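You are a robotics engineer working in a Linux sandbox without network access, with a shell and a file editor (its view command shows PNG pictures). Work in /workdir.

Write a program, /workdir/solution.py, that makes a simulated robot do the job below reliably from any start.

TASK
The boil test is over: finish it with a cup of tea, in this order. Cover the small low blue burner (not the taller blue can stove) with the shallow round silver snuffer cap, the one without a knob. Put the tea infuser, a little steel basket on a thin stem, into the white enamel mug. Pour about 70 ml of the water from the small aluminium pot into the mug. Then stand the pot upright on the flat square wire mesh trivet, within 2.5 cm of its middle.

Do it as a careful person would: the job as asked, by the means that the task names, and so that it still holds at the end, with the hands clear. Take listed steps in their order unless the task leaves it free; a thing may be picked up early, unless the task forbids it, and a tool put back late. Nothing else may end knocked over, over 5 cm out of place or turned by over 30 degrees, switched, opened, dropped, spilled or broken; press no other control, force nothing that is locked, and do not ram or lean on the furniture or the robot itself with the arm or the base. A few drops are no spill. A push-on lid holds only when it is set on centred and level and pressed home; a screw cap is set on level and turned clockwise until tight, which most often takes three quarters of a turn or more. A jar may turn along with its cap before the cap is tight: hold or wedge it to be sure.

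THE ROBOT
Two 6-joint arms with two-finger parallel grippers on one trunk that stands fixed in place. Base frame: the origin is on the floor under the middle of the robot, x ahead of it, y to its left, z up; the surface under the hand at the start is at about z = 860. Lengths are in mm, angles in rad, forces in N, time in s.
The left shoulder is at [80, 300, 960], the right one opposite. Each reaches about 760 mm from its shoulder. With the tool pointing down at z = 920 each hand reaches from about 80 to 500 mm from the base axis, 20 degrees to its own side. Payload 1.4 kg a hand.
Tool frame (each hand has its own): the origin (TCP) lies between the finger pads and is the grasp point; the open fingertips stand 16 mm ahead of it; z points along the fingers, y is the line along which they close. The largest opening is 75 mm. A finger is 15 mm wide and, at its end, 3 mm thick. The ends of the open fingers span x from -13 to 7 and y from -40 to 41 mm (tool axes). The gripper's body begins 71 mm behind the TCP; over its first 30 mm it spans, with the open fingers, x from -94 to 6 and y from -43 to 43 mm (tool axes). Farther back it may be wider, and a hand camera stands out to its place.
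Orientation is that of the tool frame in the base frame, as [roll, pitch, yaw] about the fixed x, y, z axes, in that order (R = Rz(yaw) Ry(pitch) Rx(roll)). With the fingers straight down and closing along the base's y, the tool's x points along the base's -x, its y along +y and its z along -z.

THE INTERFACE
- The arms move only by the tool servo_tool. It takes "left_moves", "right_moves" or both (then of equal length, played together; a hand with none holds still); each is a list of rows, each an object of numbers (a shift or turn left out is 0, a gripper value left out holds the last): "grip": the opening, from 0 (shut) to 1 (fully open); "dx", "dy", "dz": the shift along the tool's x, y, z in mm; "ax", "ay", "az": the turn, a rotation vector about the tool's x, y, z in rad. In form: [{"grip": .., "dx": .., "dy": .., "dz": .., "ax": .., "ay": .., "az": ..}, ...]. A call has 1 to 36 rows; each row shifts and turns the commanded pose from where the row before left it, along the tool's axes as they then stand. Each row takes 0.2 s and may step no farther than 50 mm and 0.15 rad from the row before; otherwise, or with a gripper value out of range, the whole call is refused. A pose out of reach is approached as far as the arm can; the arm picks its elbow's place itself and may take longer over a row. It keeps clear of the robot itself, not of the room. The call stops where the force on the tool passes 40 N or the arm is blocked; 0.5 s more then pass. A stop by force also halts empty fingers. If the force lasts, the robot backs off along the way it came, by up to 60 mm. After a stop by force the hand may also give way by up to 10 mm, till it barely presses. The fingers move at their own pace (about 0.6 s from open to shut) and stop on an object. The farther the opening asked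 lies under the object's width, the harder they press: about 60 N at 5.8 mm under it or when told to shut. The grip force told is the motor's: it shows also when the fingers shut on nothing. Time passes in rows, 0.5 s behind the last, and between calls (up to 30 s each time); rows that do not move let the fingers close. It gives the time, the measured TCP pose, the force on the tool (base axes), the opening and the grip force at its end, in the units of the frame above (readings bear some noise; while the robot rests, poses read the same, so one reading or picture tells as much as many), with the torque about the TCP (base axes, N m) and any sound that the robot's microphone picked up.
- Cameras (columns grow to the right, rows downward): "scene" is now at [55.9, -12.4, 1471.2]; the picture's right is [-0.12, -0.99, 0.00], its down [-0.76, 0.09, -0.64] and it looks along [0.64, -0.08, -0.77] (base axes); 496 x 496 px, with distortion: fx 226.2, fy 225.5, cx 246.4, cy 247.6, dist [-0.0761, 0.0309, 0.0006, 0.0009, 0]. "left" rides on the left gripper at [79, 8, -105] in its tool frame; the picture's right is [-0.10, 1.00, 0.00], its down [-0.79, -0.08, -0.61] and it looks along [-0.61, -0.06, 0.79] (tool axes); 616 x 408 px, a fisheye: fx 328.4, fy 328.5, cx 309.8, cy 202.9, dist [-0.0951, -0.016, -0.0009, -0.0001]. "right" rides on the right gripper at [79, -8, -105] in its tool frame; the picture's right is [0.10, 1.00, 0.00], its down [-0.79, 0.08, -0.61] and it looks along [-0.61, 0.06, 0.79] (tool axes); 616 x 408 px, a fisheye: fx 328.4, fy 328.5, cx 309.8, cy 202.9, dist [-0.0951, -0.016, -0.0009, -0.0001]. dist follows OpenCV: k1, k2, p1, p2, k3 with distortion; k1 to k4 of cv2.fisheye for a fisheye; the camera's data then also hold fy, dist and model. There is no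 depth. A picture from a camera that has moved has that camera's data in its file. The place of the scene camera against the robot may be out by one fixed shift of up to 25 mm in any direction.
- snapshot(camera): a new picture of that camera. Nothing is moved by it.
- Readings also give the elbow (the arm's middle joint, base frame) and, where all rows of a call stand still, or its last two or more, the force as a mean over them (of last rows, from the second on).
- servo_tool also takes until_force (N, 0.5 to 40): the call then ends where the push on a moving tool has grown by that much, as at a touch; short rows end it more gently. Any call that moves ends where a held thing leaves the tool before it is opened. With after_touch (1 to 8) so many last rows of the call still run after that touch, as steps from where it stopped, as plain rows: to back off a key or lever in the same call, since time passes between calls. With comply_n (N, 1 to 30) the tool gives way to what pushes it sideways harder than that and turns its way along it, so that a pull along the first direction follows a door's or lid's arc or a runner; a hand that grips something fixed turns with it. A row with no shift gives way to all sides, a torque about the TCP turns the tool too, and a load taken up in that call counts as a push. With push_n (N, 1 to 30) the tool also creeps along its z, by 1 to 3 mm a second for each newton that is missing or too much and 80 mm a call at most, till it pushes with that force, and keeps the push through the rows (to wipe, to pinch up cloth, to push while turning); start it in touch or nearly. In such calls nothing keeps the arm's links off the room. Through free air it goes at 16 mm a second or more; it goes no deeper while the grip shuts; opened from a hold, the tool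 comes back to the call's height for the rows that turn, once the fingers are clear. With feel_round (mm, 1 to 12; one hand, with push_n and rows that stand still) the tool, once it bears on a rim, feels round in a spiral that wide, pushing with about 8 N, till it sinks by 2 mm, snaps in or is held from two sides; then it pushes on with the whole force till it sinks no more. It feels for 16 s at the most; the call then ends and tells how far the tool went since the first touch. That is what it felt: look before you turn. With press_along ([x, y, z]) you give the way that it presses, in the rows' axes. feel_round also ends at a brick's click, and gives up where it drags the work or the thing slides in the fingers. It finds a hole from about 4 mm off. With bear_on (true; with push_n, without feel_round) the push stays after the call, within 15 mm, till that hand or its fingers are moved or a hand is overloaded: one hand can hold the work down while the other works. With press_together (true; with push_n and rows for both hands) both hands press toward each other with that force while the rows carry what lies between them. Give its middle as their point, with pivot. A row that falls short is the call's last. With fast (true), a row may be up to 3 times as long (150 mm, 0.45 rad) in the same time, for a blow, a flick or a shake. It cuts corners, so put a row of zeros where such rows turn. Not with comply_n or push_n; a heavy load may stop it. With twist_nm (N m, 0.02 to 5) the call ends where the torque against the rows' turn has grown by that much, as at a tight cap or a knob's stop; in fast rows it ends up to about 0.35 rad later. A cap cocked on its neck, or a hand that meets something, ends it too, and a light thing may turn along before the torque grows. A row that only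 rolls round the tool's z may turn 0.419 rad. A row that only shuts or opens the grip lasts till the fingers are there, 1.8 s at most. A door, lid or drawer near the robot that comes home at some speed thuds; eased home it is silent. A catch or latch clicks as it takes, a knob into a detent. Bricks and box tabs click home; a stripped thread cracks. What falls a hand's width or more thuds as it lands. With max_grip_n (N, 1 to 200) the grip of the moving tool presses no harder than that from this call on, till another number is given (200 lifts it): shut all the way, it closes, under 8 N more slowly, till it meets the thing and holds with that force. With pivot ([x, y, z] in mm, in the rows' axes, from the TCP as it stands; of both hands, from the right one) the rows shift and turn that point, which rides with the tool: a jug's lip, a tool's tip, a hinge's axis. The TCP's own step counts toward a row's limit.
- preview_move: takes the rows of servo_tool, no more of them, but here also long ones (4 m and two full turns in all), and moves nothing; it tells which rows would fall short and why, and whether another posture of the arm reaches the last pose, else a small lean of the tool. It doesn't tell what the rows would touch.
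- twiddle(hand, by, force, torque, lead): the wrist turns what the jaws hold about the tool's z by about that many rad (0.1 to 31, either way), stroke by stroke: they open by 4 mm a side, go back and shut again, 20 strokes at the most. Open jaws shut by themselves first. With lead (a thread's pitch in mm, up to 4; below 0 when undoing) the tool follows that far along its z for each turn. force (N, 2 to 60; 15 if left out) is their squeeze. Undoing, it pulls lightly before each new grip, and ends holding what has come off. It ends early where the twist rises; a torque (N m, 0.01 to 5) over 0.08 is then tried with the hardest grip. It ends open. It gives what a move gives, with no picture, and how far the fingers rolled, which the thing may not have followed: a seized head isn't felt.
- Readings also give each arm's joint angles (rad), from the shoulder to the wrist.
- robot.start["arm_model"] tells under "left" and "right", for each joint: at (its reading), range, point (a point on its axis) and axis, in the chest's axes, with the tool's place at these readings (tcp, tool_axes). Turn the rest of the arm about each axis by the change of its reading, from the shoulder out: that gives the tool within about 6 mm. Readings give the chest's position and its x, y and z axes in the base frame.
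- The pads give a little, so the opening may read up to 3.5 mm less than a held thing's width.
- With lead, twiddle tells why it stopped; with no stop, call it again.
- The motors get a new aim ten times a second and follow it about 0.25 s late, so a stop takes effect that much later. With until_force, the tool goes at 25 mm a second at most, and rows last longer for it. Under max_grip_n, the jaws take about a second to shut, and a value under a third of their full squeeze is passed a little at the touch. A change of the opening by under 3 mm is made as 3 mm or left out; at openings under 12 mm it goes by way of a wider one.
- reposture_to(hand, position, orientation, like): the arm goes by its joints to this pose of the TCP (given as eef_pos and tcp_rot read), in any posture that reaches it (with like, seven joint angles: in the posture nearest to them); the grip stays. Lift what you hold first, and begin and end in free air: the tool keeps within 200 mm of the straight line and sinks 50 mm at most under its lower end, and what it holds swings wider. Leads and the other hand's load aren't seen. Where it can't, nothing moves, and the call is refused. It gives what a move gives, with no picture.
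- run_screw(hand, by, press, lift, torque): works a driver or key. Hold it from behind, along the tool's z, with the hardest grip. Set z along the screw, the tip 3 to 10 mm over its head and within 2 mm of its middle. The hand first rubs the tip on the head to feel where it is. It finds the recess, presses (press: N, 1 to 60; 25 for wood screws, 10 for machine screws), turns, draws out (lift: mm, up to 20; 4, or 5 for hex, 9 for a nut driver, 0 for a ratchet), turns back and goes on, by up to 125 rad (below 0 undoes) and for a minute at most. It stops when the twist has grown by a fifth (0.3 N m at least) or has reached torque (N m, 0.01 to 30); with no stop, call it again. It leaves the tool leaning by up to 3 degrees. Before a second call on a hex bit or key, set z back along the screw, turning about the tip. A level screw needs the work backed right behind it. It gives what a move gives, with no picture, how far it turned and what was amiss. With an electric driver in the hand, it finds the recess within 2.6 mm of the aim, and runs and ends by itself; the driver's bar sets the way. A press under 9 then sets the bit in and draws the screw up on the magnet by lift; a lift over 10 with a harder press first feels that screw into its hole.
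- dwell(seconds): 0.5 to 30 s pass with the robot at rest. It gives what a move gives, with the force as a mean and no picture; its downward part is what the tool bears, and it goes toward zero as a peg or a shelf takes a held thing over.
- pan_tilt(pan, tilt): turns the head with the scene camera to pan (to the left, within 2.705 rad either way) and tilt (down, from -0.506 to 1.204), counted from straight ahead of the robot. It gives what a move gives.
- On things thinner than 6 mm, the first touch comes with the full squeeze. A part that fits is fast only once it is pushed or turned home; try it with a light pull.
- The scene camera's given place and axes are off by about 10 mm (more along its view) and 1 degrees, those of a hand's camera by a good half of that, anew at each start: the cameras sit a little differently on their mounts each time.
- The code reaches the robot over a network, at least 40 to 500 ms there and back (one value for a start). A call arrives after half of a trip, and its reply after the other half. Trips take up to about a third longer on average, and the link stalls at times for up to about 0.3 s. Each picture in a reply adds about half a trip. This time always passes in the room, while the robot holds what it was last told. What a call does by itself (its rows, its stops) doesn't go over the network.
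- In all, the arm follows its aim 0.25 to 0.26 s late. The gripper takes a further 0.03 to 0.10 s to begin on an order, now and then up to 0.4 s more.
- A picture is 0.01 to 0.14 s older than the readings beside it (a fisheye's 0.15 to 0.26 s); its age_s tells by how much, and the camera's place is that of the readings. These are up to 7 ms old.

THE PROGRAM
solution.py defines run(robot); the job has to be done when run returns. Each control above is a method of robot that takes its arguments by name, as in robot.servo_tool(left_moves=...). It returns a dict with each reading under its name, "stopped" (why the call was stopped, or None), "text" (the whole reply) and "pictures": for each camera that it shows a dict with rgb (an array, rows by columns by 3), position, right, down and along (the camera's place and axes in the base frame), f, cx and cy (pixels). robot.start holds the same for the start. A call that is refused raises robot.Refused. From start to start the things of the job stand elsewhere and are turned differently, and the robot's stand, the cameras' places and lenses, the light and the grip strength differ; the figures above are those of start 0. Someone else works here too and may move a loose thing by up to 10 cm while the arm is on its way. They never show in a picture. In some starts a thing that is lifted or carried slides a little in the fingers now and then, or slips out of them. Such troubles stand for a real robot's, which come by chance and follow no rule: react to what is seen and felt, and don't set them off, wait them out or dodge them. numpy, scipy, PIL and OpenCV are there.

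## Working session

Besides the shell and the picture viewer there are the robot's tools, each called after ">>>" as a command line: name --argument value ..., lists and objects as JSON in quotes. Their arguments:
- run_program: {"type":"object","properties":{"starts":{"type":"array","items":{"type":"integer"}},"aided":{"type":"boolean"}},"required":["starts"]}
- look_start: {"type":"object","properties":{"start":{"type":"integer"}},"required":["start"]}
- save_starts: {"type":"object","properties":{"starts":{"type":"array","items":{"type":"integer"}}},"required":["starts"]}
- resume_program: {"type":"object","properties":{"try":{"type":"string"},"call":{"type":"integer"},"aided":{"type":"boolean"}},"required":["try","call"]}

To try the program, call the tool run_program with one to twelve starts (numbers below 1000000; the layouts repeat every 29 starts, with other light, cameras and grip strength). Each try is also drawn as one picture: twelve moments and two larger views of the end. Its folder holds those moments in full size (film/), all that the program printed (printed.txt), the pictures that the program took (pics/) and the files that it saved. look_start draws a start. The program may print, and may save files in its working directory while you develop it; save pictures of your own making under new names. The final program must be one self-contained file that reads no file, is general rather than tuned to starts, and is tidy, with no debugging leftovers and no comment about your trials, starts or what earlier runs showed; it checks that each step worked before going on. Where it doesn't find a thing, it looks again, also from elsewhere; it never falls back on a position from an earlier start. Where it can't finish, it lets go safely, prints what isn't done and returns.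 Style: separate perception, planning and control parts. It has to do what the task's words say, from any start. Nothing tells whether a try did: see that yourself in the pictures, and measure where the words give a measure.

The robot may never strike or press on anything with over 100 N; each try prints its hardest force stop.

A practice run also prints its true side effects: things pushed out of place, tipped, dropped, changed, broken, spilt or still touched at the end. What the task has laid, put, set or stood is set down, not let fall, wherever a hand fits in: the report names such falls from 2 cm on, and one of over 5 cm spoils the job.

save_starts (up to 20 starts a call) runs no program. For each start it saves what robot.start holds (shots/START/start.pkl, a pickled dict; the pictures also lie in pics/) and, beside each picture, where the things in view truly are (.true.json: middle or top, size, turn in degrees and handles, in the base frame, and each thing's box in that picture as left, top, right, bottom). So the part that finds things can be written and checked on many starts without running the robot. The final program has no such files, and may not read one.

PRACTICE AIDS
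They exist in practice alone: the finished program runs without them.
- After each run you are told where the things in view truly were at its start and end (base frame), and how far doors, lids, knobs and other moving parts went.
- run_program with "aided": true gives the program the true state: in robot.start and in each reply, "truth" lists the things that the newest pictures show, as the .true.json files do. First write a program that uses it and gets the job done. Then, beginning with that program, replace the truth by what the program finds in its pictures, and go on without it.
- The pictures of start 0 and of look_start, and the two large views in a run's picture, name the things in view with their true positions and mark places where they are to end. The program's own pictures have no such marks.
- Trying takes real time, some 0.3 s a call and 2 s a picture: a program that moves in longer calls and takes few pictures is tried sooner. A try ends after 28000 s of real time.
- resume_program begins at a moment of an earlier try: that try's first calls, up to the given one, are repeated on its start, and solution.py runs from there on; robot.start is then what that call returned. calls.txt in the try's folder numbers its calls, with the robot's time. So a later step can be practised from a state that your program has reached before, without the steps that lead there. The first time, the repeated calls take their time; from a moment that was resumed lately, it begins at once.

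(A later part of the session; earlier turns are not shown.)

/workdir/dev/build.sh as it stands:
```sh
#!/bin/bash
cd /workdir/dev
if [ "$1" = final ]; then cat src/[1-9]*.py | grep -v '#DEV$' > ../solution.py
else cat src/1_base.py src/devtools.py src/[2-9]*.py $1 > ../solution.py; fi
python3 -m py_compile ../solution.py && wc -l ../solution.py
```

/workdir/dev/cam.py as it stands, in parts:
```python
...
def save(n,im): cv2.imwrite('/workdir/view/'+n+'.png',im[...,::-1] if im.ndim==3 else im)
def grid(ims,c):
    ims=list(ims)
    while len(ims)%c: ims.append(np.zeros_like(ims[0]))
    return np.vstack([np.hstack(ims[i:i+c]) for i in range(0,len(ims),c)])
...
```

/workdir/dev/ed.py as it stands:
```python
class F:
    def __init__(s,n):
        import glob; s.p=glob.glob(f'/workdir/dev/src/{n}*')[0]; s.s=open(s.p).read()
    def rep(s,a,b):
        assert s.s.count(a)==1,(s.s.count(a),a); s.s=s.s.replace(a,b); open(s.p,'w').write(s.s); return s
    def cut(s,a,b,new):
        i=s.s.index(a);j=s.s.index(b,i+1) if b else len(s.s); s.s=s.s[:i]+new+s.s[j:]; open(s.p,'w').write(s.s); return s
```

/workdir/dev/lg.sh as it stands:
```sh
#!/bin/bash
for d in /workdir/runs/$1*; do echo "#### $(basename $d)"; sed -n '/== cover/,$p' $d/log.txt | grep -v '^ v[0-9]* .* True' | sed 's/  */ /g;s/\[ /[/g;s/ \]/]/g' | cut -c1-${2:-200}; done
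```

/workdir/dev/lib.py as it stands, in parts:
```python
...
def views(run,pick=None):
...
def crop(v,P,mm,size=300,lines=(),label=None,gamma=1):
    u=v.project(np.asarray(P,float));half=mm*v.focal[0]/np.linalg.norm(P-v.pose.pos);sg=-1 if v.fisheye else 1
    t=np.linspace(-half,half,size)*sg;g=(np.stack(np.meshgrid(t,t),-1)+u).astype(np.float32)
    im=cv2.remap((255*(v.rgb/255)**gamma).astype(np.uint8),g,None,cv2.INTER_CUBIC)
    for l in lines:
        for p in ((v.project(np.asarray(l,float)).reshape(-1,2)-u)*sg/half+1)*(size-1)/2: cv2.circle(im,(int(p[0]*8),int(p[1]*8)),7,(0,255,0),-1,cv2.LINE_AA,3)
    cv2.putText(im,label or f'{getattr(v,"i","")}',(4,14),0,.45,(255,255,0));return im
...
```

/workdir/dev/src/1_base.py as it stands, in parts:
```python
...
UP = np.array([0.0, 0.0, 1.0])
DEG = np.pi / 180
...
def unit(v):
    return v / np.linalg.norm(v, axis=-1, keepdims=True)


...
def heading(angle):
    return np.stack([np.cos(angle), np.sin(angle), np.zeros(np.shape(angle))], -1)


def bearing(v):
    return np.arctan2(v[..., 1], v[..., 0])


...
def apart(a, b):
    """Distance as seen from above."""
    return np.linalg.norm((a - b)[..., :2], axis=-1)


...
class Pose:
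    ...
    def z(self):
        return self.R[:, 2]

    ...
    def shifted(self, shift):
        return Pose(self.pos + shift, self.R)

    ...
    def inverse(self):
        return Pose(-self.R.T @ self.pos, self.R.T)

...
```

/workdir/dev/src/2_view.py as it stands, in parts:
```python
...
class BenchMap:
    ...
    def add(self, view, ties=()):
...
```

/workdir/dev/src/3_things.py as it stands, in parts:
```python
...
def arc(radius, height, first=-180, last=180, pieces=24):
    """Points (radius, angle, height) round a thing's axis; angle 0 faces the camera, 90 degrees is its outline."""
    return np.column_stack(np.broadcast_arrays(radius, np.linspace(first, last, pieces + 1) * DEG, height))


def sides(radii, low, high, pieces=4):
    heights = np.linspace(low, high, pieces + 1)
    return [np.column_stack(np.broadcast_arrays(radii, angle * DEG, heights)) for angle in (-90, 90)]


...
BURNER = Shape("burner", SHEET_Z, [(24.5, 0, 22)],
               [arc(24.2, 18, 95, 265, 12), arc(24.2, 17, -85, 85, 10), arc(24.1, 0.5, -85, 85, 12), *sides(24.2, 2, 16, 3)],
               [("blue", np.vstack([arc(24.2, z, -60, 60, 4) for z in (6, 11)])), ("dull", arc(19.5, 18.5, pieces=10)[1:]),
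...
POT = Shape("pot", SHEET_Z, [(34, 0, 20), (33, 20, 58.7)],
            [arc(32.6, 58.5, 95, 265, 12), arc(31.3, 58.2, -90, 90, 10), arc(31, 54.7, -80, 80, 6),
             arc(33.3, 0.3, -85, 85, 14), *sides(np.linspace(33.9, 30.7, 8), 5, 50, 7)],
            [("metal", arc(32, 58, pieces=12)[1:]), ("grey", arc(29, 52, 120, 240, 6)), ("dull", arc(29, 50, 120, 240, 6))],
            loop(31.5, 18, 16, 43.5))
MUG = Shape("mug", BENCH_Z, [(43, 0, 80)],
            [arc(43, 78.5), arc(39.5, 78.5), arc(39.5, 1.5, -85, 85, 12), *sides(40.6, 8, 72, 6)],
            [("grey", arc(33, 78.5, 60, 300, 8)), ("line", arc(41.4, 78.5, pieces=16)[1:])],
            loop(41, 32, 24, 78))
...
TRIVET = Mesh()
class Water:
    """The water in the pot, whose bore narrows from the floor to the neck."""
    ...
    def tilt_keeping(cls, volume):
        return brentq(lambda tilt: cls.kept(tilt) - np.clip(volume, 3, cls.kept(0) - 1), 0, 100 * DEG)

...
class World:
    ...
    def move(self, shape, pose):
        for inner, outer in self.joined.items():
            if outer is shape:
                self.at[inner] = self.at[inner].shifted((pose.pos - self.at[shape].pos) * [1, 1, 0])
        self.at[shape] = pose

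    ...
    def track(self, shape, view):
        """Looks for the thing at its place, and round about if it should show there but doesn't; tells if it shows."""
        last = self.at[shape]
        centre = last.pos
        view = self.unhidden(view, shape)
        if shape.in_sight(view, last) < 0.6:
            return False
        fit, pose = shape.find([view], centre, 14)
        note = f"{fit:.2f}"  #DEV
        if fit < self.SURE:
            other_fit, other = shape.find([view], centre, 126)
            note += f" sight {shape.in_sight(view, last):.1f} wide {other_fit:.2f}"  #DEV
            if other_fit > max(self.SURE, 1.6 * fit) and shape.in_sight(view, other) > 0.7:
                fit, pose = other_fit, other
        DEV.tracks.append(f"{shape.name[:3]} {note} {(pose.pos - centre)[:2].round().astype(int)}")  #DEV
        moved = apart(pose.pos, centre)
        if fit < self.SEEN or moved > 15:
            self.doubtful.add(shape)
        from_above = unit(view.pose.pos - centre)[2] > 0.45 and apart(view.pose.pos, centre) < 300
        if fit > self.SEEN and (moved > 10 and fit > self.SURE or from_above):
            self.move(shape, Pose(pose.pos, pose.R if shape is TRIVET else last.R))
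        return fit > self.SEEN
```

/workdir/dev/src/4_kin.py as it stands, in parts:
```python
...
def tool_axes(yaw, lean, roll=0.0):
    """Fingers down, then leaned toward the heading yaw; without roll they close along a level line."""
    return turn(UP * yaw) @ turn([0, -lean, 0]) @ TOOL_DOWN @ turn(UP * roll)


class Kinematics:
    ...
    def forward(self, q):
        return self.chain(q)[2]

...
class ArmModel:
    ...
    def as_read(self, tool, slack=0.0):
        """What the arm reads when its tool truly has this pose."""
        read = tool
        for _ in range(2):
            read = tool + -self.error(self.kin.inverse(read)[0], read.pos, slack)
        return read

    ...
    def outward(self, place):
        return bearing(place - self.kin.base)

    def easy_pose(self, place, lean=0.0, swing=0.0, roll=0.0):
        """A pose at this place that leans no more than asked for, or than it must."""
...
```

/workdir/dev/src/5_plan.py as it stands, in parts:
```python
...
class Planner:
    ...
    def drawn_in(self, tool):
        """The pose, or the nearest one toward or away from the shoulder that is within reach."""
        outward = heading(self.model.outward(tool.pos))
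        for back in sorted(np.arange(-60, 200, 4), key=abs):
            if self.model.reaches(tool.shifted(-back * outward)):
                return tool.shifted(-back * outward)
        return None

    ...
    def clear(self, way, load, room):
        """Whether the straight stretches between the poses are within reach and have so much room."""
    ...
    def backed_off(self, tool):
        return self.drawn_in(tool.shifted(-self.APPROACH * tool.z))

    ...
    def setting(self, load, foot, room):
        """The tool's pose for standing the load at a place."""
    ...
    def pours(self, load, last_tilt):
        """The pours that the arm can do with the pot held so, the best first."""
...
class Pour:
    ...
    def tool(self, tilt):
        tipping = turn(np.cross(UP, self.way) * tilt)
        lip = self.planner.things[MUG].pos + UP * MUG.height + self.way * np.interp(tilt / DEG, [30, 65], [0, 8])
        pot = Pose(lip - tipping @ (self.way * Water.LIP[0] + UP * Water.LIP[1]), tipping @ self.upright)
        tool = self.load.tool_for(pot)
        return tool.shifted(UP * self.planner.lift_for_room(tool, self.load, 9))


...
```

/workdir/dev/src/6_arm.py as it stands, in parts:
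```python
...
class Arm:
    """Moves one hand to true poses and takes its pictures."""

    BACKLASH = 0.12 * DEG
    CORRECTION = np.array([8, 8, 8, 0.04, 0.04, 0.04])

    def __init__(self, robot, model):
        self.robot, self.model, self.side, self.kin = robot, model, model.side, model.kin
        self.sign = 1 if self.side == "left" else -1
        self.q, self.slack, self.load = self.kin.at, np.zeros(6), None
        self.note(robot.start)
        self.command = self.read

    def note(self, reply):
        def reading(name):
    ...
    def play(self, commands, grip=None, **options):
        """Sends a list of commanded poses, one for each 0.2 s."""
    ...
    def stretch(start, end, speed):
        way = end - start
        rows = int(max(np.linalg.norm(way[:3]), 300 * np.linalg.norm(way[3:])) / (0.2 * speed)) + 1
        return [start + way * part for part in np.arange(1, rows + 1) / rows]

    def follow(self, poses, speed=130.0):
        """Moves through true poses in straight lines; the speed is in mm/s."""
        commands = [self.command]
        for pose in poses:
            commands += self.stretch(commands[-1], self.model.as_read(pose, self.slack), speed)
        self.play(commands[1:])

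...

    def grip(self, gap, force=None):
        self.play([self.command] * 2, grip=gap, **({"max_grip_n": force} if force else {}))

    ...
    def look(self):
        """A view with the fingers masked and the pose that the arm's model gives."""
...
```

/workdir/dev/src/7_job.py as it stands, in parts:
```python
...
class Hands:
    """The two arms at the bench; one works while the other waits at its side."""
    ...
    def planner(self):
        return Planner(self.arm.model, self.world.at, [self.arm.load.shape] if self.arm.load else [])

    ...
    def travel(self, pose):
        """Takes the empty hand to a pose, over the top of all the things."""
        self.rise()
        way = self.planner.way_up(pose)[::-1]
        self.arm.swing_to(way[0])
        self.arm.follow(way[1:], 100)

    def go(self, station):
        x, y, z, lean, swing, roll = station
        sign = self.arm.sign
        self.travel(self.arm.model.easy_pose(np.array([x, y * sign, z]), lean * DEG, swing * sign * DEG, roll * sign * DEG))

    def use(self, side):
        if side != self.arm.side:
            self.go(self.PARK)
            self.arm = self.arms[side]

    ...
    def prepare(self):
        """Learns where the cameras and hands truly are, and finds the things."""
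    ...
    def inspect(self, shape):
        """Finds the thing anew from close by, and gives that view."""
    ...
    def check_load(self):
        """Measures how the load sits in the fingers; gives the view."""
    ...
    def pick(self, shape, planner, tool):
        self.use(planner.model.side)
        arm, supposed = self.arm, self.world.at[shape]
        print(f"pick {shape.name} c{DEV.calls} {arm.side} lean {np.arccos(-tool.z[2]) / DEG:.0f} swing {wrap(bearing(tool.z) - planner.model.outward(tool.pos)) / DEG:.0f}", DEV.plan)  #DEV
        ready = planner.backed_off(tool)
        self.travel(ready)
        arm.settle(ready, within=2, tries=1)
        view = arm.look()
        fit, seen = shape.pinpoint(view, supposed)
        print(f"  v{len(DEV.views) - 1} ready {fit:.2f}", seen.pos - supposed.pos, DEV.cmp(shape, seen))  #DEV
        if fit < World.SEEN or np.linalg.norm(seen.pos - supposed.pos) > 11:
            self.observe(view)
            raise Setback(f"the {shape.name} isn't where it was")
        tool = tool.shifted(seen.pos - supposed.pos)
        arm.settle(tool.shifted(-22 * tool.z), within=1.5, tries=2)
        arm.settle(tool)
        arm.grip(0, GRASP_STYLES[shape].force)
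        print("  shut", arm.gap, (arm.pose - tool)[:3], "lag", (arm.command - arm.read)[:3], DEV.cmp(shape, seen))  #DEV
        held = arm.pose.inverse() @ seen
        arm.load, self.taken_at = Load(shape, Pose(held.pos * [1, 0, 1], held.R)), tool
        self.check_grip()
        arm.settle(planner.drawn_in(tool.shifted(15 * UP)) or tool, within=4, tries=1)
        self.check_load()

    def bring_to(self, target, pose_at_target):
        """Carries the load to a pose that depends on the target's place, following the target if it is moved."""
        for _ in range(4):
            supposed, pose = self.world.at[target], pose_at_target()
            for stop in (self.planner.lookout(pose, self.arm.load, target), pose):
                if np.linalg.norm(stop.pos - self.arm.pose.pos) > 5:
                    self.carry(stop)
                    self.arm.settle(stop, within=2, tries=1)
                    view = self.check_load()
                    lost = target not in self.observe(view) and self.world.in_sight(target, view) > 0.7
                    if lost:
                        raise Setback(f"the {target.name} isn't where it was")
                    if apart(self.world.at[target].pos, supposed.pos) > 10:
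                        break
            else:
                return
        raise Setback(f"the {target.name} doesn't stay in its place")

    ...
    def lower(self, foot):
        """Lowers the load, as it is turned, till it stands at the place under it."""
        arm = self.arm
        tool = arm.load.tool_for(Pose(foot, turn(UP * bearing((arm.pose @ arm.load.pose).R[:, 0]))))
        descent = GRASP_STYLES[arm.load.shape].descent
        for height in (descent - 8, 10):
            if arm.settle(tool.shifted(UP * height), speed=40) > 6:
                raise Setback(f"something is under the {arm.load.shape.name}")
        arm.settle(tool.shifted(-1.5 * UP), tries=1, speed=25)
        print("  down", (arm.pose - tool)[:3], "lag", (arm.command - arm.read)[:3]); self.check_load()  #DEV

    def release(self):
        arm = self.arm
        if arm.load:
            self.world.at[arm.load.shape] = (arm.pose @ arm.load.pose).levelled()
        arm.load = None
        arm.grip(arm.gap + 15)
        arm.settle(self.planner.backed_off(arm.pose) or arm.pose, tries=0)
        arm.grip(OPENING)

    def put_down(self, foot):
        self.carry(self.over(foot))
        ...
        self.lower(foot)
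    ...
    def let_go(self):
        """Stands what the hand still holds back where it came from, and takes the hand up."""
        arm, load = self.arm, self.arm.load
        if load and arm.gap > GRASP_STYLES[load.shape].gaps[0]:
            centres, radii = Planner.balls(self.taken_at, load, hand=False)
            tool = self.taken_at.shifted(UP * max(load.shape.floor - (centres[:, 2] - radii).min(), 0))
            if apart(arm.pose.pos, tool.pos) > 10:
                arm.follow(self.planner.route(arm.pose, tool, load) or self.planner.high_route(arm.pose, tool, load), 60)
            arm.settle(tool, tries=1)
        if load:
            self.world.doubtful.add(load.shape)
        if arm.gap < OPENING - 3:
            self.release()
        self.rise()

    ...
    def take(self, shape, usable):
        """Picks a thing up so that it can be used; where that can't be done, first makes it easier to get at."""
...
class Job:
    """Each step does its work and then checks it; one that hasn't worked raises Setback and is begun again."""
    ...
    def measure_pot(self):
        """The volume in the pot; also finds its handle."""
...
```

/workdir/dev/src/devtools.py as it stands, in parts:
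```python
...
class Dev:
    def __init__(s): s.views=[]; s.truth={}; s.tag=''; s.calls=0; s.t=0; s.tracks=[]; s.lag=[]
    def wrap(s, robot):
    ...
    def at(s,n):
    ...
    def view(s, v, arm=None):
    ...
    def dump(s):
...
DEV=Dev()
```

```bash
cd /workdir/dev; python3 - <<'E'
from ed import F
f=F(3)
f.rep('''[arc(24.2, 18, 95, 265, 12), arc(24.2, 17, -85, 85, 10), arc(24.1, 0.5, -85, 85, 12), *sides(24.2, 2, 16, 3)]''',
'''[arc(24.2, 17.5, 95, 265, 10), arc(24.2, 16.5, -85, 85, 10), arc(24.1, 0.8, -85, 85, 10), *sides(24.2, 2, 16, 10)]''')
f.cut('''        moved = apart(pose.pos, centre)''',None,'''        shift, ray = pose.pos - centre, unit(view.pose.pos - centre)
        moved = np.linalg.norm(np.cross(shift, ray)) > 10 or np.linalg.norm(shift) > 25
        from_above = ray[2] > 0.45 and apart(view.pose.pos, centre) < 300
        if fit < self.SEEN or moved:
            self.doubtful.add(shape)
        if fit > self.SEEN and (moved and fit > self.SURE or from_above):
            self.move(shape, Pose(pose.pos, pose.R if shape is TRIVET else last.R))
        return fit > self.SEEN


''')
f=F(6)
f.rep('''    CORRECTION = np.array([8, 8, 8, 0.04, 0.04, 0.04])
''','''    CORRECTION = np.array([8, 8, 8, 0.04, 0.04, 0.04])
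    JIGGLE = np.outer([5, -4.5, 4, -3.5, 3, -2.5, 2, -1, 0], UP)
''')
f.rep('''        self.q, self.slack, self.load = self.kin.at, np.zeros(6), None
''','''        self.q, self.slack, self.sag, self.load = self.kin.at, np.zeros(6), np.zeros(6), None
''')
f.cut('''    def follow(''','''    def grip(''','''    def aim(self, pose):
        """The command that brings the tool to a true pose."""
        return self.model.as_read(pose, self.slack) + self.sag

    def follow(self, poses, speed=130.0):
        """Moves through true poses in straight lines; the speed is in mm/s."""
        commands = [self.command]
        for pose in poses:
            commands += self.stretch(commands[-1], self.aim(pose), speed)
        self.play(commands[1:])

    def swing_to(self, pose, speed=150.0):
        """Moves to a true pose by the joints, which keeps the way within reach."""
        self.sag = np.zeros(6)
        goal = self.aim(pose)
        rows = int(1.2 * len(self.stretch(self.command, goal, speed))) + 2
        between = np.linspace(self.kin.inverse(self.command)[0], self.kin.inverse(goal)[0], rows)[1:-1]
        self.play([self.kin.forward(q) for q in between] + [goal])

    def ease_to(self, pose, speed=50.0):
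        """Moves to a true pose and ends with a fading jiggle, which frees the joints from their friction."""
        goal = self.aim(pose)
        self.play(self.stretch(self.command, goal, speed) + [goal.shifted(shift) for shift in self.JIGGLE])

    def settle(self, pose, within=1.2, tries=3, speed=50.0):
        """Eases to a true pose in free air, learning the joints' sag there; gives the distance that is left."""
        for _ in range(tries):
            self.ease_to(pose, speed)
            off = pose - self.pose
            self.sag = self.sag + np.clip(off, -self.CORRECTION, self.CORRECTION)
            DEV.offs.append(off[:3].round(1))  #DEV
            if np.linalg.norm(off[:3]) < within and np.linalg.norm(off[3:]) < within * 0.5 * DEG:
                break
        print("   settle", *DEV.offs, "sag", self.sag[:3].round(1)); DEV.offs.clear()  #DEV
        return np.linalg.norm(off[:3])

''')
f=F('devtools').rep('s.tracks=[];','s.tracks=[]; s.offs=[];')
f=F(7)
f.rep('''        arm.settle(ready, within=2, tries=1)''','''        arm.settle(ready, within=2, tries=2)''')
f.rep('''        arm.settle(planner.drawn_in(tool.shifted(15 * UP)) or tool, within=4, tries=1)''','''        arm.settle(planner.drawn_in(tool.shifted(15 * UP)) or tool, within=4, tries=2)''')
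f.rep('''self.arm.settle(stop, within=2, tries=1)''','''self.arm.settle(stop, within=3, tries=2)''')
f.rep('''        arm.settle(tool.shifted(-1.5 * UP), tries=1, speed=25)''','''        arm.ease_to(tool.shifted(-3 * UP), speed=25)''')
f.rep('''        arm.load = None
        arm.grip(arm.gap + 15)
        arm.settle(self.planner.backed_off(arm.pose) or arm.pose, tries=0)''','''        arm.load = None
        arm.grip(arm.gap + 15)
        arm.follow([self.planner.backed_off(arm.pose) or arm.pose], 50)''')
f.rep('''            arm.settle(tool, tries=1)''','''            arm.ease_to(tool)''')
E
cat > x2.py <<'E'
def _run(robot):
    J=Job(robot);H=J.hands;H.prepare();at=J.at
    print("== cover")
    seat=lambda: at[TRIVET].pos+UP*2
    last=68*DEG
    vol=J.measure_pot()
    H.inspect(MUG)
    H.take(POT,lambda pl,load,room: pl.setting(load,seat(),room) and next(pl.pours(load,last),None))
    pour=lambda: next(H.planner.pours(H.arm.load,last))
    H.bring_to(MUG,lambda: pour().tool(0))
    plan,arm=pour(),H.arm
    other=H.arms['left' if arm.side=='right' else 'right']
    # watch from the side
    tgt=at[MUG].pos+UP*95
    yaw=other.model.outward(tgt);ax=tool_axes(yaw,50*DEG);cam=tgt-heading(yaw)*290+UP*80
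    H.arm=other;H.travel(Pose(cam-ax@other.model.mount.pos,ax));H.arm=arm
    first=Water.tilt_keeping(vol)-4*DEG
    print('way',bearing(plan.way)/DEG,'watch',yaw/DEG,'first',first/DEG)
    arm.follow([plan.tool(t) for t in np.linspace(0,first,5)],60);arm.settle(plan.tool(first),1.5,2)
    DEV.tag='watch';print('resume at',DEV.calls)
    prev=first
    for t in np.linspace(first,last,8)[1:]:
        arm.play([arm.aim(plan.tool(x)) for x in np.linspace(prev,t,3)[1:]]);prev=t
        other.look();print(len(DEV.views)-1,DEV.t,t/DEG,np.arccos((arm.pose@arm.load.pose).z[2])/DEG,(arm.pose-plan.tool(t))[:3])
    for k in range(3): other.look();print(len(DEV.views)-1,DEV.t)
    H.check_load()
    arm.follow([plan.tool(tilt).shifted(8 * UP) for tilt in np.linspace(last, 0, 8)[1:]], 110)
    H.arm=other;H.go(H.PARK);H.arm=arm
    DEV.tag='after'
    H.put_down(seat());J.measure_pot();H.inspect(MUG)
E
./build.sh x2.py
```

```text
1758 ../solution.py
```

>>> run_program --starts '[5]' --aided true

```text
start 5: the program ran to its end; ended at 323 s after 158 calls; force stops 0; side effects: none; picture: runs/012_start5/film.png
truly, at the start (base frame, mm): silver snuffer cap middle [625.0, 105.0, 871.0], turned 62.0 degrees; small blue burner middle [646.0, 13.0, 873.0], turned -89.0 degrees; steel tea infuser middle [358.0, 122.0, 912.0], turned 79.0 degrees; enamel mug middle [383.0, -279.0, 900.0], turned -166.0 degrees; aluminium pot middle [667.0, -93.0, 891.0], turned 49.0 degrees; mesh trivet top top [495.0, -20.0, 862.0], turned -90.0 degrees; scale power button middle [669.0, -232.0, 876.0], slid to -0.0 (shut 0.0, open 2.0); scale tare button middle [693.0, -315.0, 876.0], slid to -0.0 (shut 0.0, open 2.0); black digital scale middle [736.0, -257.0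, 869.0], turned -74.0 degrees; white bottle cap middle [740.0, -395.0, 867.0], turned -90.0 degrees; green long lighter middle [619.0, 413.0, 870.0], turned -86.0 degrees; square mesh trivet middle [495.0, -20.0, 861.0], turned -90.0 degrees; teaspoon middle [605.0, -550.0, 867.0], turned -87.0 degrees; aluminium heat sheet middle [694.0, -20.0, 861.0], turned -90.0 degrees; stopwatch start button middle [717.0, 442.0, 878.0], slid to -0.0 (shut 0.0, open 2.0); aluminium pot lid middle [745.0, 355.0, 870.0], turned -90.0 degrees
truly, at the end (base frame, mm): silver snuffer cap middle [625.0, 105.0, 871.0], turned 62.0 degrees; small blue burner middle [646.0, 13.0, 873.0], turned -89.0 degrees; steel tea infuser middle [358.0, 122.0, 912.0], turned 79.0 degrees; enamel mug middle [383.0, -279.0, 900.0], turned -166.0 degrees; aluminium pot middle [492.0, -17.0, 891.0], turned 62.0 degrees; mesh trivet top top [495.0, -20.0, 862.0], turned -90.0 degrees; square mesh trivet middle [495.0, -20.0, 861.0], turned -90.0 degrees; scale power button middle [669.0, -232.0, 876.0], slid to -0.0 (shut 0.0, open 2.0); scale tare button middle [693.0, -315.0, 876.0], slid to -0.0 (shut 0.0, open 2.0); black digital scale middle [736.0, -257.0, 869.0], turned -74.0 degrees; lighter trigger middle [617.0, 440.0, 881.0], slid to -0.0 (shut 0.0, open 3.0); green long lighter middle [619.0, 413.0, 870.0], turned -86.0 degrees; teaspoon middle [605.0, -550.0, 867.0], turned -87.0 degrees; white bottle cap middle [740.0, -395.0, 867.0], turned -90.0 degrees; aluminium heat sheet middle [694.0, -20.0, 861.0], turned -90.0 degrees
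truly, parts that move: scale power button slides from 0 (shut) to 2 (open) mm: -0 at the start, -0 to -0 on the way, -0 at the end; scale tare button slides from 0 (shut) to 2 (open) mm: -0 at the start, -0 to -0 on the way, -0 at the end; stopwatch start button slides from 0 (shut) to 2 (open) mm: -0 at the start, -0 to -0 on the way, -0 at the end; thermometer power button slides from 0 (shut) to 2 (open) mm: -0 at the start, -0 to -0 on the way, -0 at the end; lighter trigger slides from 0 (shut) to 3 (open) mm: -0 at the start, -0 to -0 on the way, -0 at the end; stopwatch reset button slides from 0 (shut) to 2 (open) mm: -0 at the start, -0 to -0 on the way, -0 at the end
```

```bash
cd /workdir/dev; ./lg.sh 012 170
```

```text
#### 012_start5
== cover
 v11 pot 0.75 [-1 0] | bur 0.88 [0 0] | snu 0.71 [-2 -4]
 water [[0.74, 94.71], [0.24, 97.0], [0.7, 96.24]] handle 159.0 177.0 pot [667.0, -93.0, 891.0] yaw 49.0 tilt 0 z [862.0, 920.0]
 v14 mug 0.69 [-4 -1] | snu 0.73 [-2 0] | tri 0.61 [0 0]
 v15 pot 0.75 [0 -2] | bur 0.87 [2 0] | snu 0.71 [0 0]
pick pot c66 right lean 46 swing 0 (24, 0)
 settle [0.7 -1. 7.5] [-0.2 -0.2 0.5] sag [0.5 -1.1 8.]
 v16 ready 0.63 [0.02 0.53 0.47] vs truth [9.7 -21.7 0.3] tilt 0.0/0
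 settle [-0.1 0.4 -13.8] [-0.6 0.5 -3.6] sag [-0.1 -0.3 -3.6]
 settle [-0.7 0.4 -1.8] [0.6 0.6 6.8] [0.4 0.3 4.7] sag [0.2 1. 6.]
 shut 62.9 [-1.97 -0.5 -4.58] lag [1.93 1.05 5.44] vs truth [11.7 -20.7 0.3] tilt 0.0/0
 settle [4. 0.8 0.7] [0.3 0.7 2.5] sag [4.4 2.5 9.2]
 v17 load 0.52 gap 62.9 [-0. 0.5 -0.2 0. -0.4] vs truth [11. -20.1 0.8] tilt 0.8/0
 settle [-2.4 -2.2 -4.4] [0.8 -0.8 0.4] sag [2.8 -0.4 5.2]
 v18 load 0.51 gap 62.9 [0.9 0.3 -2.3 -0. 1.9] vs truth [6.1 -8.9 2.9] tilt 2.1/1
 v18 mug 0.67 [0 0] | bur 0.85 [6 0] | snu 0.62 [0 4] | tri 0.51 [4 0]
 settle [1.2 0.5 0.4] sag [4. 0.1 5.6]
 v19 load 0.44 gap 62.9 [0. -0.4 0. 0. 0.] vs truth [6.1 -11.5 2.9] tilt 1.6/1
 v19 bur 0.85 [8 3] | snu 0.72 [6 4] | tri 0.56 [6 1]
way -51.88449507199583 watch -59.85649666986466 first 36.125285591516615
 settle [-1.3 1.1 -3.1] [-1.3 0.9 -0.6] sag [1.4 2. 1.9]
resume at 95
20 220.3 40.678816221299954 40.79693919290304 [-0.35 1.37 -1.5]
21 223.5 45.2323468510833 45.242317123478394 [0.3 0.52 -1.44]
22 226.6 49.78587748086664 49.662553597597885 [-0.02 0.8 -1.11]
23 229.8 54.33940811064998 54.07586750581687 [0.08 0.47 -1.2]
24 233.0 58.89293874043332 58.80402869940871 [0.59 0.54 -1.19]
25 236.1 63.44646937021667 63.11762664167082 [0.76 1. -0.22]
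26 239.2 68.0 67.57229855262374 [0.6 1.71 0.84]
27 241.1
28 243.1
29 244.9
 v30 load 0.38 gap 62.6 [-0.5 -0.3 3. -0. 0.4] vs truth [4.1 -9.6 -6.2] tilt 67.7/66
 v31 load 0.44 gap 62.6 [0.8 -0. -0.6 -0. 0.4] vs truth [13.4 -13.5 0.7] tilt 0.8/2
 settle [-0.2 0.4 -1.] [0.1 -0.1 1.] sag [1.4 2.3 2.]
 settle [-0.1 -0.5 -0.8] sag [1.3 1.8 1.2]
 down [1.56 0.84 1.45] lag [-0.2 0.94 -3.12]
 v32 load 0.47 gap 62.6 [0. 0. 0. 0. 0.] vs truth [14.2 -13.8 0.9] tilt 0.8/2
 v33 pot 0.71 [-2 -3] | bur 0.77 [-2 -1] | snu 0.71 [2 4] | inf 0.80 [0 0]
 water [[0.76, 43.02], [0.81, 43.84], [0.65, 43.02]] handle -169.18650363696514 174.0 pot [492.0, -17.0, 891.0] yaw 62.0 tilt 0 z [862.0, 921.0]
 v36 mug 0.67 [0 0] | pot 0.61 [0 0] | snu 0.65 [-3 -2]
```

```bash
cd /workdir/dev; cat > t4.py <<'E'
from lib import *
V=views('012*',lambda i,d:20<=i<=29)
m=np.array([405,-288,935.])
save('a',grid([crop(v,m,105,380,label=f'{v.i} {v.t}') for v in V[1:9]],4))
E
python3 t4.py; cat > flag.py <<'E'
import pickle,glob,sys,numpy as np
np.set_printoptions(precision=2,suppress=True,linewidth=200)
L=pickle.load(open(glob.glob(f'/workdir/runs/{sys.argv[1]}*')[0]+'/lag.pkl','rb'))
prev={}
for side,cmds,q,t,load,call,lag,pos in L:
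    if side in prev and int(sys.argv[2])<call<int(sys.argv[3]):
        pq,pc=prev[side]
        print(call,side[0],len(cmds),int(load),'elb',np.degrees(q[2]).round(),'dc',np.degrees(cmds[-1]-pc)[1:4],'dq',np.degrees(q-pq)[1:4],'lag',np.degrees(cmds[-1]-q)[1:4],lag)
    prev[side]=(q,cmds[-1])
E
python3 flag.py 012 66 84| sed 's/  */ /g;s/\[ /[/g'; sed -n 70,76p ../runs/012*/calls.txt | cut -c1-300
```

```text
67 r 3 0 elb 32.0 dc [0.12 3.97 -12.3 ] dq [1.23 2.26 -11.21] lag [-0.69 1.6 -1.04] [0.08 -0.98 -1.01]
68 r 4 0 elb 53.0 dc [-2.72 19.86 -17.13] dq [-2.26 20.62 -17.49] lag [-1.15 0.84 -0.68] [0.35 -1.03 7.73]
69 r 10 0 elb 54.0 dc [-0.05 0. 0. ] dq [-0.41 0.68 -0.5 ] lag [-0.79 0.17 -0.17] [0.71 -0.86 7.46]
70 r 10 0 elb 54.0 dc [-0.76 0.09 -0.12] dq [-0.64 -0.04 -0.05] lag [-0.91 0.29 -0.24] [0.57 -1.24 7.97]
71 r 1 0 elb 54.0 dc [0. 0. 0.] dq [-0.01 -0.01 0.02] lag [-0.9 0.29 -0.25] [0.57 -1.14 7.87]
73 r 11 0 elb 49.0 dc [4.9 -5.96 0.97] dq [3.19 -5.03 0.3 ] lag [0.81 -0.63 0.42] [0.46 -0.68 -5.24]
74 r 10 0 elb 46.0 dc [2.07 -2.77 2.26] dq [2.4 -3.09 2.41] lag [0.48 -0.31 0.27] [-0.18 -0.22 -3.62]
75 r 12 0 elb 37.0 dc [6.21 -7.4 0.94] dq [6.72 -8.85 2.01] lag [-0.03 1.13 -0.8 ] [-0.65 -0.38 -5.46]
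76 r 10 0 elb 38.0 dc [-0.58 1.6 -1.15] dq [-0.03 1.74 -1.19] lag [-0.58 1. -0.76] [-0.17 0.53 1.3 ]
77 r 10 0 elb 39.0 dc [-0.59 -0.03 -0.04] dq [-0.27 0.12 -0.13] lag [-0.89 0.85 -0.66] [0.23 0.75 5.54]
78 r 2 0 elb 39.0 dc [0. 0. 0.] dq [-0.11 -0.03 0.54] lag [-0.79 0.88 -1.21] [1.93 1.05 5.44]
79 r 12 1 elb 33.0 dc [0.58 -5.49 4.49] dq [0.55 -5.41 5.09] lag [-0.76 0.81 -1.81] [4.02 2.27 7.13]
80 r 10 1 elb 33.0 dc [0.3 -0.09 -1.14] dq [0.63 -0.49 -0.77] lag [-1.09 1.2 -2.18] [4.41 2.21 9.07]
81 r 1 1 elb 33.0 dc [0. 0. 0.] dq [0.06 -0.13 0.08] lag [-1.15 1.33 -2.25] [4.51 1.71 8.97]
83 r 30 1 elb 108.0 dc [-90.93 73.99 22.24] dq [-91.19 75.45 20.75] lag [-0.88 -0.13 -0.77] [1.05 0.25 6.32]
70 149.9 s servo_tool
71 151.0 s servo_tool
72 151.5 s snapshot
73 155.1 s servo_tool
74 158.0 s servo_tool
75 161.3 s servo_tool
76 164.2 s servo_tool
```

View /workdir/view/a.png

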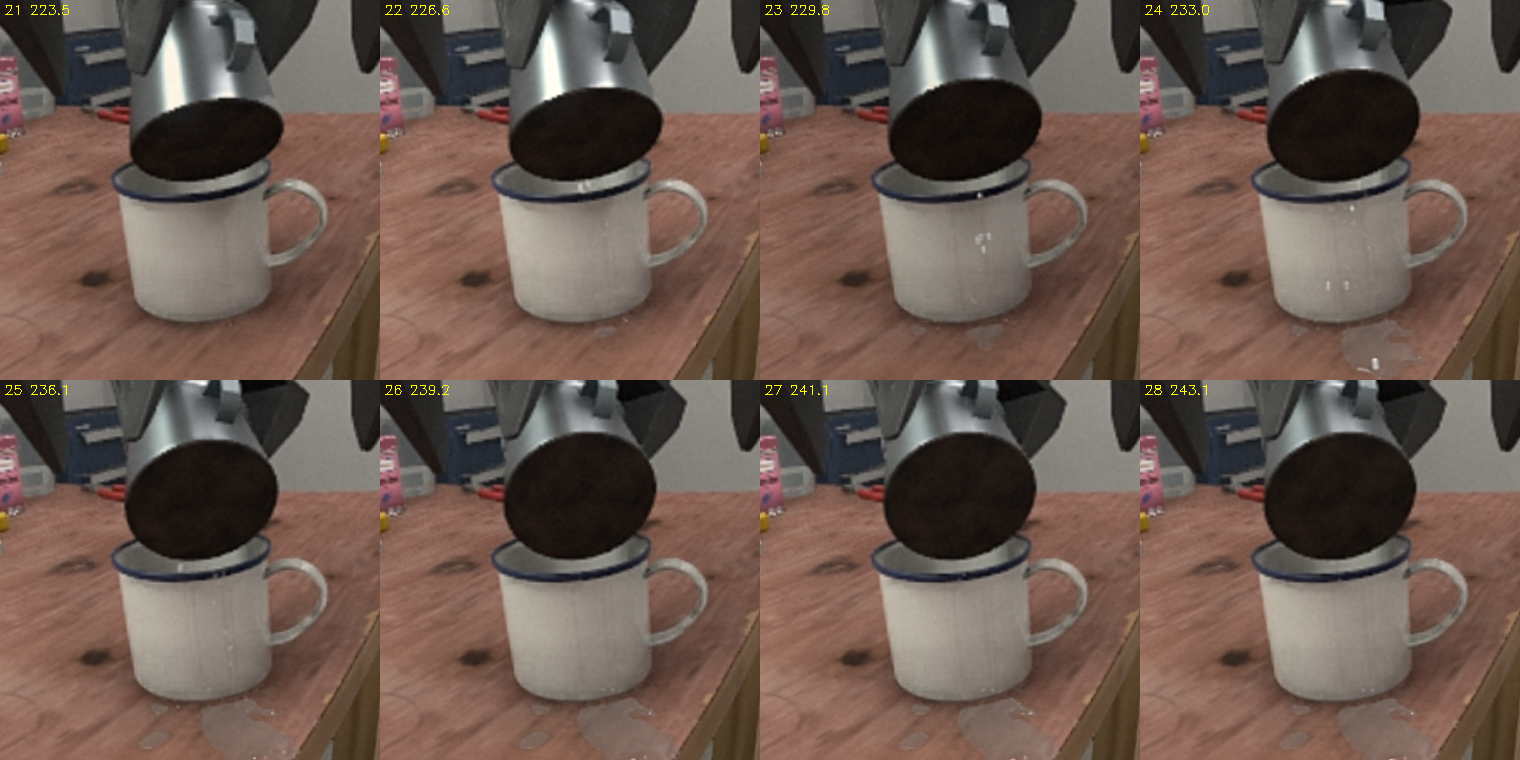

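```bash
cd /workdir/dev; cat > x1.py <<'E'
def _run(robot):
    H=Hands(robot);out=[]
    for side in('left','right'):
        H.use(side);a=H.arm;a.model.mount=Pose(np.array([79.,-8,-105]),np.eye(3))
        for P,lean in (([650,190*a.sign,1010],50),([430,150*a.sign,1010],28)):
            p=a.model.easy_pose(np.array(P,float),lean*DEG);H.travel(p);q0=a.kin.inverse(p)[0];cur=np.zeros(6)
            for k,(amp,n) in enumerate(((1,6),(-1,12),(1,12),(-1,4),(1,4),(-1,12),(-1.15,1),(-1.3,1))):
                d=np.array([1,2,-3.5,2,2,2])*DEG*amp
                a.play([a.kin.forward(q0+x) for x in np.linspace(cur,d,n+1)[1:]]);cur=d
                out.append((side,P[0],amp,n,(q0+d-a.q)/DEG))
    pickle.dump(out,open('fr.pkl','wb'))
E
./build.sh x1.py
```

```text
1739 ../solution.py
```

>>> run_program --starts '[5,6,7,8]' --aided true

```text
start 5: the program ran to its end; ended at 95 s after 40 calls; force stops 0; side effects: none; picture: runs/013_start5/film.png
truly, at the start (base frame, mm): silver snuffer cap middle [625.0, 105.0, 871.0], turned 62.0 degrees; small blue burner middle [646.0, 13.0, 873.0], turned -89.0 degrees; steel tea infuser middle [358.0, 122.0, 912.0], turned 79.0 degrees; enamel mug middle [383.0, -279.0, 900.0], turned -166.0 degrees; aluminium pot middle [667.0, -93.0, 891.0], turned 49.0 degrees; mesh trivet top top [495.0, -20.0, 862.0], turned -90.0 degrees; scale power button middle [669.0, -232.0, 876.0], slid to -0.0 (shut 0.0, open 2.0); scale tare button middle [693.0, -315.0, 876.0], slid to -0.0 (shut 0.0, open 2.0); black digital scale middle [736.0, -257.0, 869.0], turned -74.0 degrees; white bottle cap middle [740.0, -395.0, 867.0], turned -90.0 degrees; green long lighter middle [619.0, 413.0, 870.0], turned -86.0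 degrees; square mesh trivet middle [495.0, -20.0, 861.0], turned -90.0 degrees; teaspoon middle [605.0, -550.0, 867.0], turned -87.0 degrees; aluminium heat sheet middle [694.0, -20.0, 861.0], turned -90.0 degrees; stopwatch start button middle [717.0, 442.0, 878.0], slid to -0.0 (shut 0.0, open 2.0); aluminium pot lid middle [745.0, 355.0, 870.0], turned -90.0 degrees
truly, at the end (base frame, mm): silver snuffer cap middle [625.0, 105.0, 871.0], turned 62.0 degrees; small blue burner middle [646.0, 13.0, 873.0], turned -89.0 degrees; steel tea infuser middle [358.0, 122.0, 912.0], turned 79.0 degrees; enamel mug middle [383.0, -279.0, 900.0], turned -166.0 degrees; aluminium pot middle [667.0, -93.0, 891.0], turned 49.0 degrees; mesh trivet top top [495.0, -20.0, 862.0], turned -90.0 degrees; square mesh trivet middle [495.0, -20.0, 861.0], turned -90.0 degrees; scale power button middle [669.0, -232.0, 876.0], slid to -0.0 (shut 0.0, open 2.0); aluminium heat sheet middle [694.0, -20.0, 861.0], turned -90.0 degrees; scale tare button middle [693.0, -315.0, 876.0], slid to -0.0 (shut 0.0, open 2.0); black digital scale middle [736.0, -257.0, 869.0], turned -74.0 degrees; lighter trigger middle [617.0, 440.0, 881.0], slid to -0.0 (shut 0.0, open 3.0); green long lighter middle [619.0, 413.0, 870.0], turned -86.0 degrees; small mesh pot stand middle [739.0, 18.0, 880.0], turned -62.0 degrees; white bottle cap middle [740.0, -395.0, 867.0], turned -90.0 degrees; clear water bottle middle [852.0, -121.0, 958.0], turned -90.0 degrees
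truly, parts that move: scale power button slides from 0 (shut) to 2 (open) mm: -0 at the start, -0 to -0 on the way, -0 at the end; scale tare button slides from 0 (shut) to 2 (open) mm: -0 at the start, -0 to -0 on the way, -0 at the end; stopwatch start button slides from 0 (shut) to 2 (open) mm: -0 at the start, -0 to -0 on the way, -0 at the end; thermometer power button slides from 0 (shut) to 2 (open) mm: -0 at the start, -0 to -0 on the way, -0 at the end; lighter trigger slides from 0 (shut) to 3 (open) mm: -0 at the start, -0 to -0 on the way, -0 at the end

start 6: the program ran to its end; ended at 83 s after 39 calls; force stops 0; side effects: none; picture: runs/013_start6/film.png
truly, at the start (base frame, mm): silver snuffer cap middle [648.0, 71.0, 871.0], turned -111.0 degrees; small blue burner middle [629.0, -50.0, 873.0], turned -123.0 degrees; steel tea infuser middle [418.0, 114.0, 912.0], turned 30.0 degrees; enamel mug middle [392.0, -263.0, 900.0], turned 71.0 degrees; aluminium pot middle [621.0, -149.0, 891.0], turned -141.0 degrees; mesh trivet top top [495.0, -70.0, 862.0], turned -90.0 degrees; scale power button middle [669.0, -282.0, 876.0], slid to -0.0 (shut 0.0, open 2.0); scale tare button middle [693.0, -365.0, 876.0], slid to -0.0 (shut 0.0, open 2.0); square mesh trivet middle [495.0, -70.0, 861.0], turned -90.0 degrees; black digital scale middle [736.0, -307.0, 869.0], turned -74.0 degrees; green long lighter middle [619.0, 363.0, 870.0], turned -86.0 degrees; white bottle cap middle [740.0, -445.0, 867.0], turned -90.0 degrees; aluminium heat sheet middle [694.0, -70.0, 861.0], turned -90.0 degrees; teaspoon middle [605.0, -600.0, 867.0], turned -87.0 degrees; aluminium pot lid middle [745.0, 305.0, 870.0], turned -90.0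 degrees; grey stopwatch middle [735.0, 400.0, 868.0], turned -102.0 degrees
truly, at the end (base frame, mm): silver snuffer cap middle [648.0, 71.0, 871.0], turned -111.0 degrees; small blue burner middle [629.0, -50.0, 873.0], turned -123.0 degrees; steel tea infuser middle [418.0, 114.0, 912.0], turned 30.0 degrees; enamel mug middle [392.0, -263.0, 900.0], turned 71.0 degrees; aluminium pot middle [621.0, -149.0, 891.0], turned -141.0 degrees; mesh trivet top top [495.0, -70.0, 862.0], turned -90.0 degrees; square mesh trivet middle [495.0, -70.0, 861.0], turned -90.0 degrees; scale power button middle [669.0, -282.0, 876.0], slid to -0.0 (shut 0.0, open 2.0); aluminium heat sheet middle [694.0, -70.0, 861.0], turned -90.0 degrees; green long lighter middle [619.0, 363.0, 870.0], turned -86.0 degrees; small mesh pot stand middle [739.0, -32.0, 880.0], turned -62.0 degrees; scale tare button middle [693.0, -365.0, 876.0], slid to -0.0 (shut 0.0, open 2.0); black digital scale middle [736.0, -307.0, 869.0], turned -74.0 degrees; clear water bottle middle [852.0, -171.0, 958.0], turned -90.0 degrees; thermometer probe middle [856.0, -178.0, 981.0], turned -90.0 degrees; braided probe lead middle [863.0, -188.0, 937.0]
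truly, parts that move: scale power button slides from 0 (shut) to 2 (open) mm: -0 at the start, -0 to -0 on the way, -0 at the end; scale tare button slides from 0 (shut) to 2 (open) mm: -0 at the start, -0 to -0 on the way, -0 at the end

start 7: the program ran to its end; ended at 85 s after 40 calls; force stops 0; side effects: none; picture: runs/013_start7/film.png
truly, at the start (base frame, mm): silver snuffer cap middle [655.0, 129.0, 871.0], turned -78.0 degrees; small blue burner middle [599.0, -30.0, 873.0], turned -144.0 degrees; steel tea infuser middle [364.0, 151.0, 912.0], turned -9.0 degrees; enamel mug middle [490.0, -170.0, 900.0], turned 95.0 degrees; aluminium pot middle [704.0, -106.0, 891.0], turned 130.0 degrees; mesh trivet top top [495.0, -20.0, 862.0], turned -90.0 degrees; lighter trigger middle [617.0, 440.0, 881.0], slid to -0.0 (shut 0.0, open 3.0); green long lighter middle [619.0, 413.0, 870.0], turned -86.0 degrees; square mesh trivet middle [495.0, -20.0, 861.0], turned -90.0 degrees; stopwatch start button middle [717.0, 442.0, 878.0], slid to -0.0 (shut 0.0, open 2.0); aluminium pot lid middle [745.0, 355.0, 870.0], turned -90.0 degrees; stopwatch reset button middle [722.0, 465.0, 878.0], slid to -0.0 (shut 0.0, open 2.0); grey stopwatch middle [735.0, 450.0, 868.0], turned -102.0 degrees; scale power button middle [669.0, -232.0, 876.0], slid to -0.0 (shut 0.0, open 2.0); scale tare button middle [693.0, -315.0, 876.0], slid to -0.0 (shut 0.0, open 2.0); small measuring cup middle [795.0, 255.0, 880.0], turned -70.0 degrees
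truly, at the end (base frame, mm): silver snuffer cap middle [655.0, 129.0, 871.0], turned -78.0 degrees; small blue burner middle [599.0, -30.0, 873.0], turned -144.0 degrees; steel tea infuser middle [364.0, 151.0, 912.0], turned -9.0 degrees; enamel mug middle [490.0, -170.0, 900.0], turned 95.0 degrees; aluminium pot middle [704.0, -106.0, 891.0], turned 130.0 degrees; mesh trivet top top [495.0, -20.0, 862.0], turned -90.0 degrees; square mesh trivet middle [495.0, -20.0, 861.0], turned -90.0 degrees; scale power button middle [669.0, -232.0, 876.0], slid to -0.0 (shut 0.0, open 2.0); aluminium heat sheet middle [694.0, -20.0, 861.0], turned -90.0 degrees; scale tare button middle [693.0, -315.0, 876.0], slid to -0.0 (shut 0.0, open 2.0); black digital scale middle [736.0, -257.0, 869.0], turned -74.0 degrees; green long lighter middle [619.0, 413.0, 870.0], turned -86.0 degrees; small mesh pot stand middle [739.0, 18.0, 880.0], turned -62.0 degrees; white bottle cap middle [740.0, -395.0, 867.0], turned -90.0 degrees; clear water bottle middle [852.0, -121.0, 958.0], turned -90.0 degrees; thermometer probe middle [856.0, -128.0, 981.0], turned -90.0 degrees
truly, parts that move: lighter trigger slides from 0 (shut) to 3 (open) mm: -0 at the start, -0 to -0 on the way, -0 at the end; stopwatch start button slides from 0 (shut) to 2 (open) mm: -0 at the start, -0 to -0 on the way, -0 at the end; stopwatch reset button slides from 0 (shut) to 2 (open) mm: -0 at the start, -0 to -0 on the way, -0 at the end; scale power button slides from 0 (shut) to 2 (open) mm: -0 at the start, -0 to -0 on the way, -0 at the end; scale tare button slides from 0 (shut) to 2 (open) mm: -0 at the start, -0 to -0 on the way, -0 at the end

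start 8: the program ran to its end; ended at 85 s after 40 calls; force stops 0; side effects: none; picture: runs/013_start8/film.png
truly, at the start (base frame, mm): silver snuffer cap middle [644.0, 91.0, 871.0], turned 91.0 degrees; small blue burner middle [610.0, -7.0, 873.0], turned 22.0 degrees; steel tea infuser middle [493.0, 218.0, 912.0], turned 159.0 degrees; enamel mug middle [423.0, -235.0, 900.0], turned -154.0 degrees; aluminium pot middle [757.0, -93.0, 891.0], turned 20.0 degrees; mesh trivet top top [495.0, -20.0, 862.0], turned -90.0 degrees; scale power button middle [669.0, -232.0, 876.0], slid to -0.0 (shut 0.0, open 2.0); scale tare button middle [693.0, -315.0, 876.0], slid to -0.0 (shut 0.0, open 2.0); black digital scale middle [736.0, -257.0, 869.0], turned -74.0 degrees; white bottle cap middle [740.0, -395.0, 867.0], turned -90.0 degrees; green long lighter middle [619.0, 413.0, 870.0], turned -86.0 degrees; square mesh trivet middle [495.0, -20.0, 861.0], turned -90.0 degrees; teaspoon middle [605.0, -550.0, 867.0], turned -87.0 degrees; aluminium heat sheet middle [694.0, -20.0, 861.0], turned -90.0 degrees; stopwatch start button middle [717.0, 442.0, 878.0], slid to -0.0 (shut 0.0, open 2.0); aluminium pot lid middle [745.0, 355.0, 870.0], turned -90.0 degrees
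truly, at the end (base frame, mm): silver snuffer cap middle [644.0, 91.0, 871.0], turned 91.0 degrees; small blue burner middle [610.0, -7.0, 873.0], turned 22.0 degrees; steel tea infuser middle [493.0, 218.0, 912.0], turned 159.0 degrees; enamel mug middle [415.0, -231.0, 900.0], turned -158.0 degrees; aluminium pot middle [757.0, -93.0, 891.0], turned 20.0 degrees; mesh trivet top top [495.0, -20.0, 862.0], turned -90.0 degrees; square mesh trivet middle [495.0, -20.0, 861.0], turned -90.0 degrees; scale power button middle [669.0, -232.0, 876.0], slid to -0.0 (shut 0.0, open 2.0); aluminium heat sheet middle [694.0, -20.0, 861.0], turned -90.0 degrees; scale tare button middle [693.0, -315.0, 876.0], slid to -0.0 (shut 0.0, open 2.0); black digital scale middle [736.0, -257.0, 869.0], turned -74.0 degrees; lighter trigger middle [617.0, 440.0, 881.0], slid to -0.0 (shut 0.0, open 3.0); green long lighter middle [619.0, 413.0, 870.0], turned -86.0 degrees; small mesh pot stand middle [739.0, 18.0, 880.0], turned -62.0 degrees; white bottle cap middle [740.0, -395.0, 867.0], turned -90.0 degrees; clear water bottle middle [852.0, -121.0, 958.0], turned -90.0 degrees
truly, parts that move: scale power button slides from 0 (shut) to 2 (open) mm: -0 at the start, -0 to -0 on the way, -0 at the end; scale tare button slides from 0 (shut) to 2 (open) mm: -0 at the start, -0 to -0 on the way, -0 at the end; stopwatch start button slides from 0 (shut) to 2 (open) mm: -0 at the start, -0 to -0 on the way, -0 at the end; thermometer power button slides from 0 (shut) to 2 (open) mm: -0 at the start, -0 to -0 on the way, -0 at the end; lighter trigger slides from 0 (shut) to 3 (open) mm: -0 at the start, -0 to -0 on the way, -0 at the end
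```

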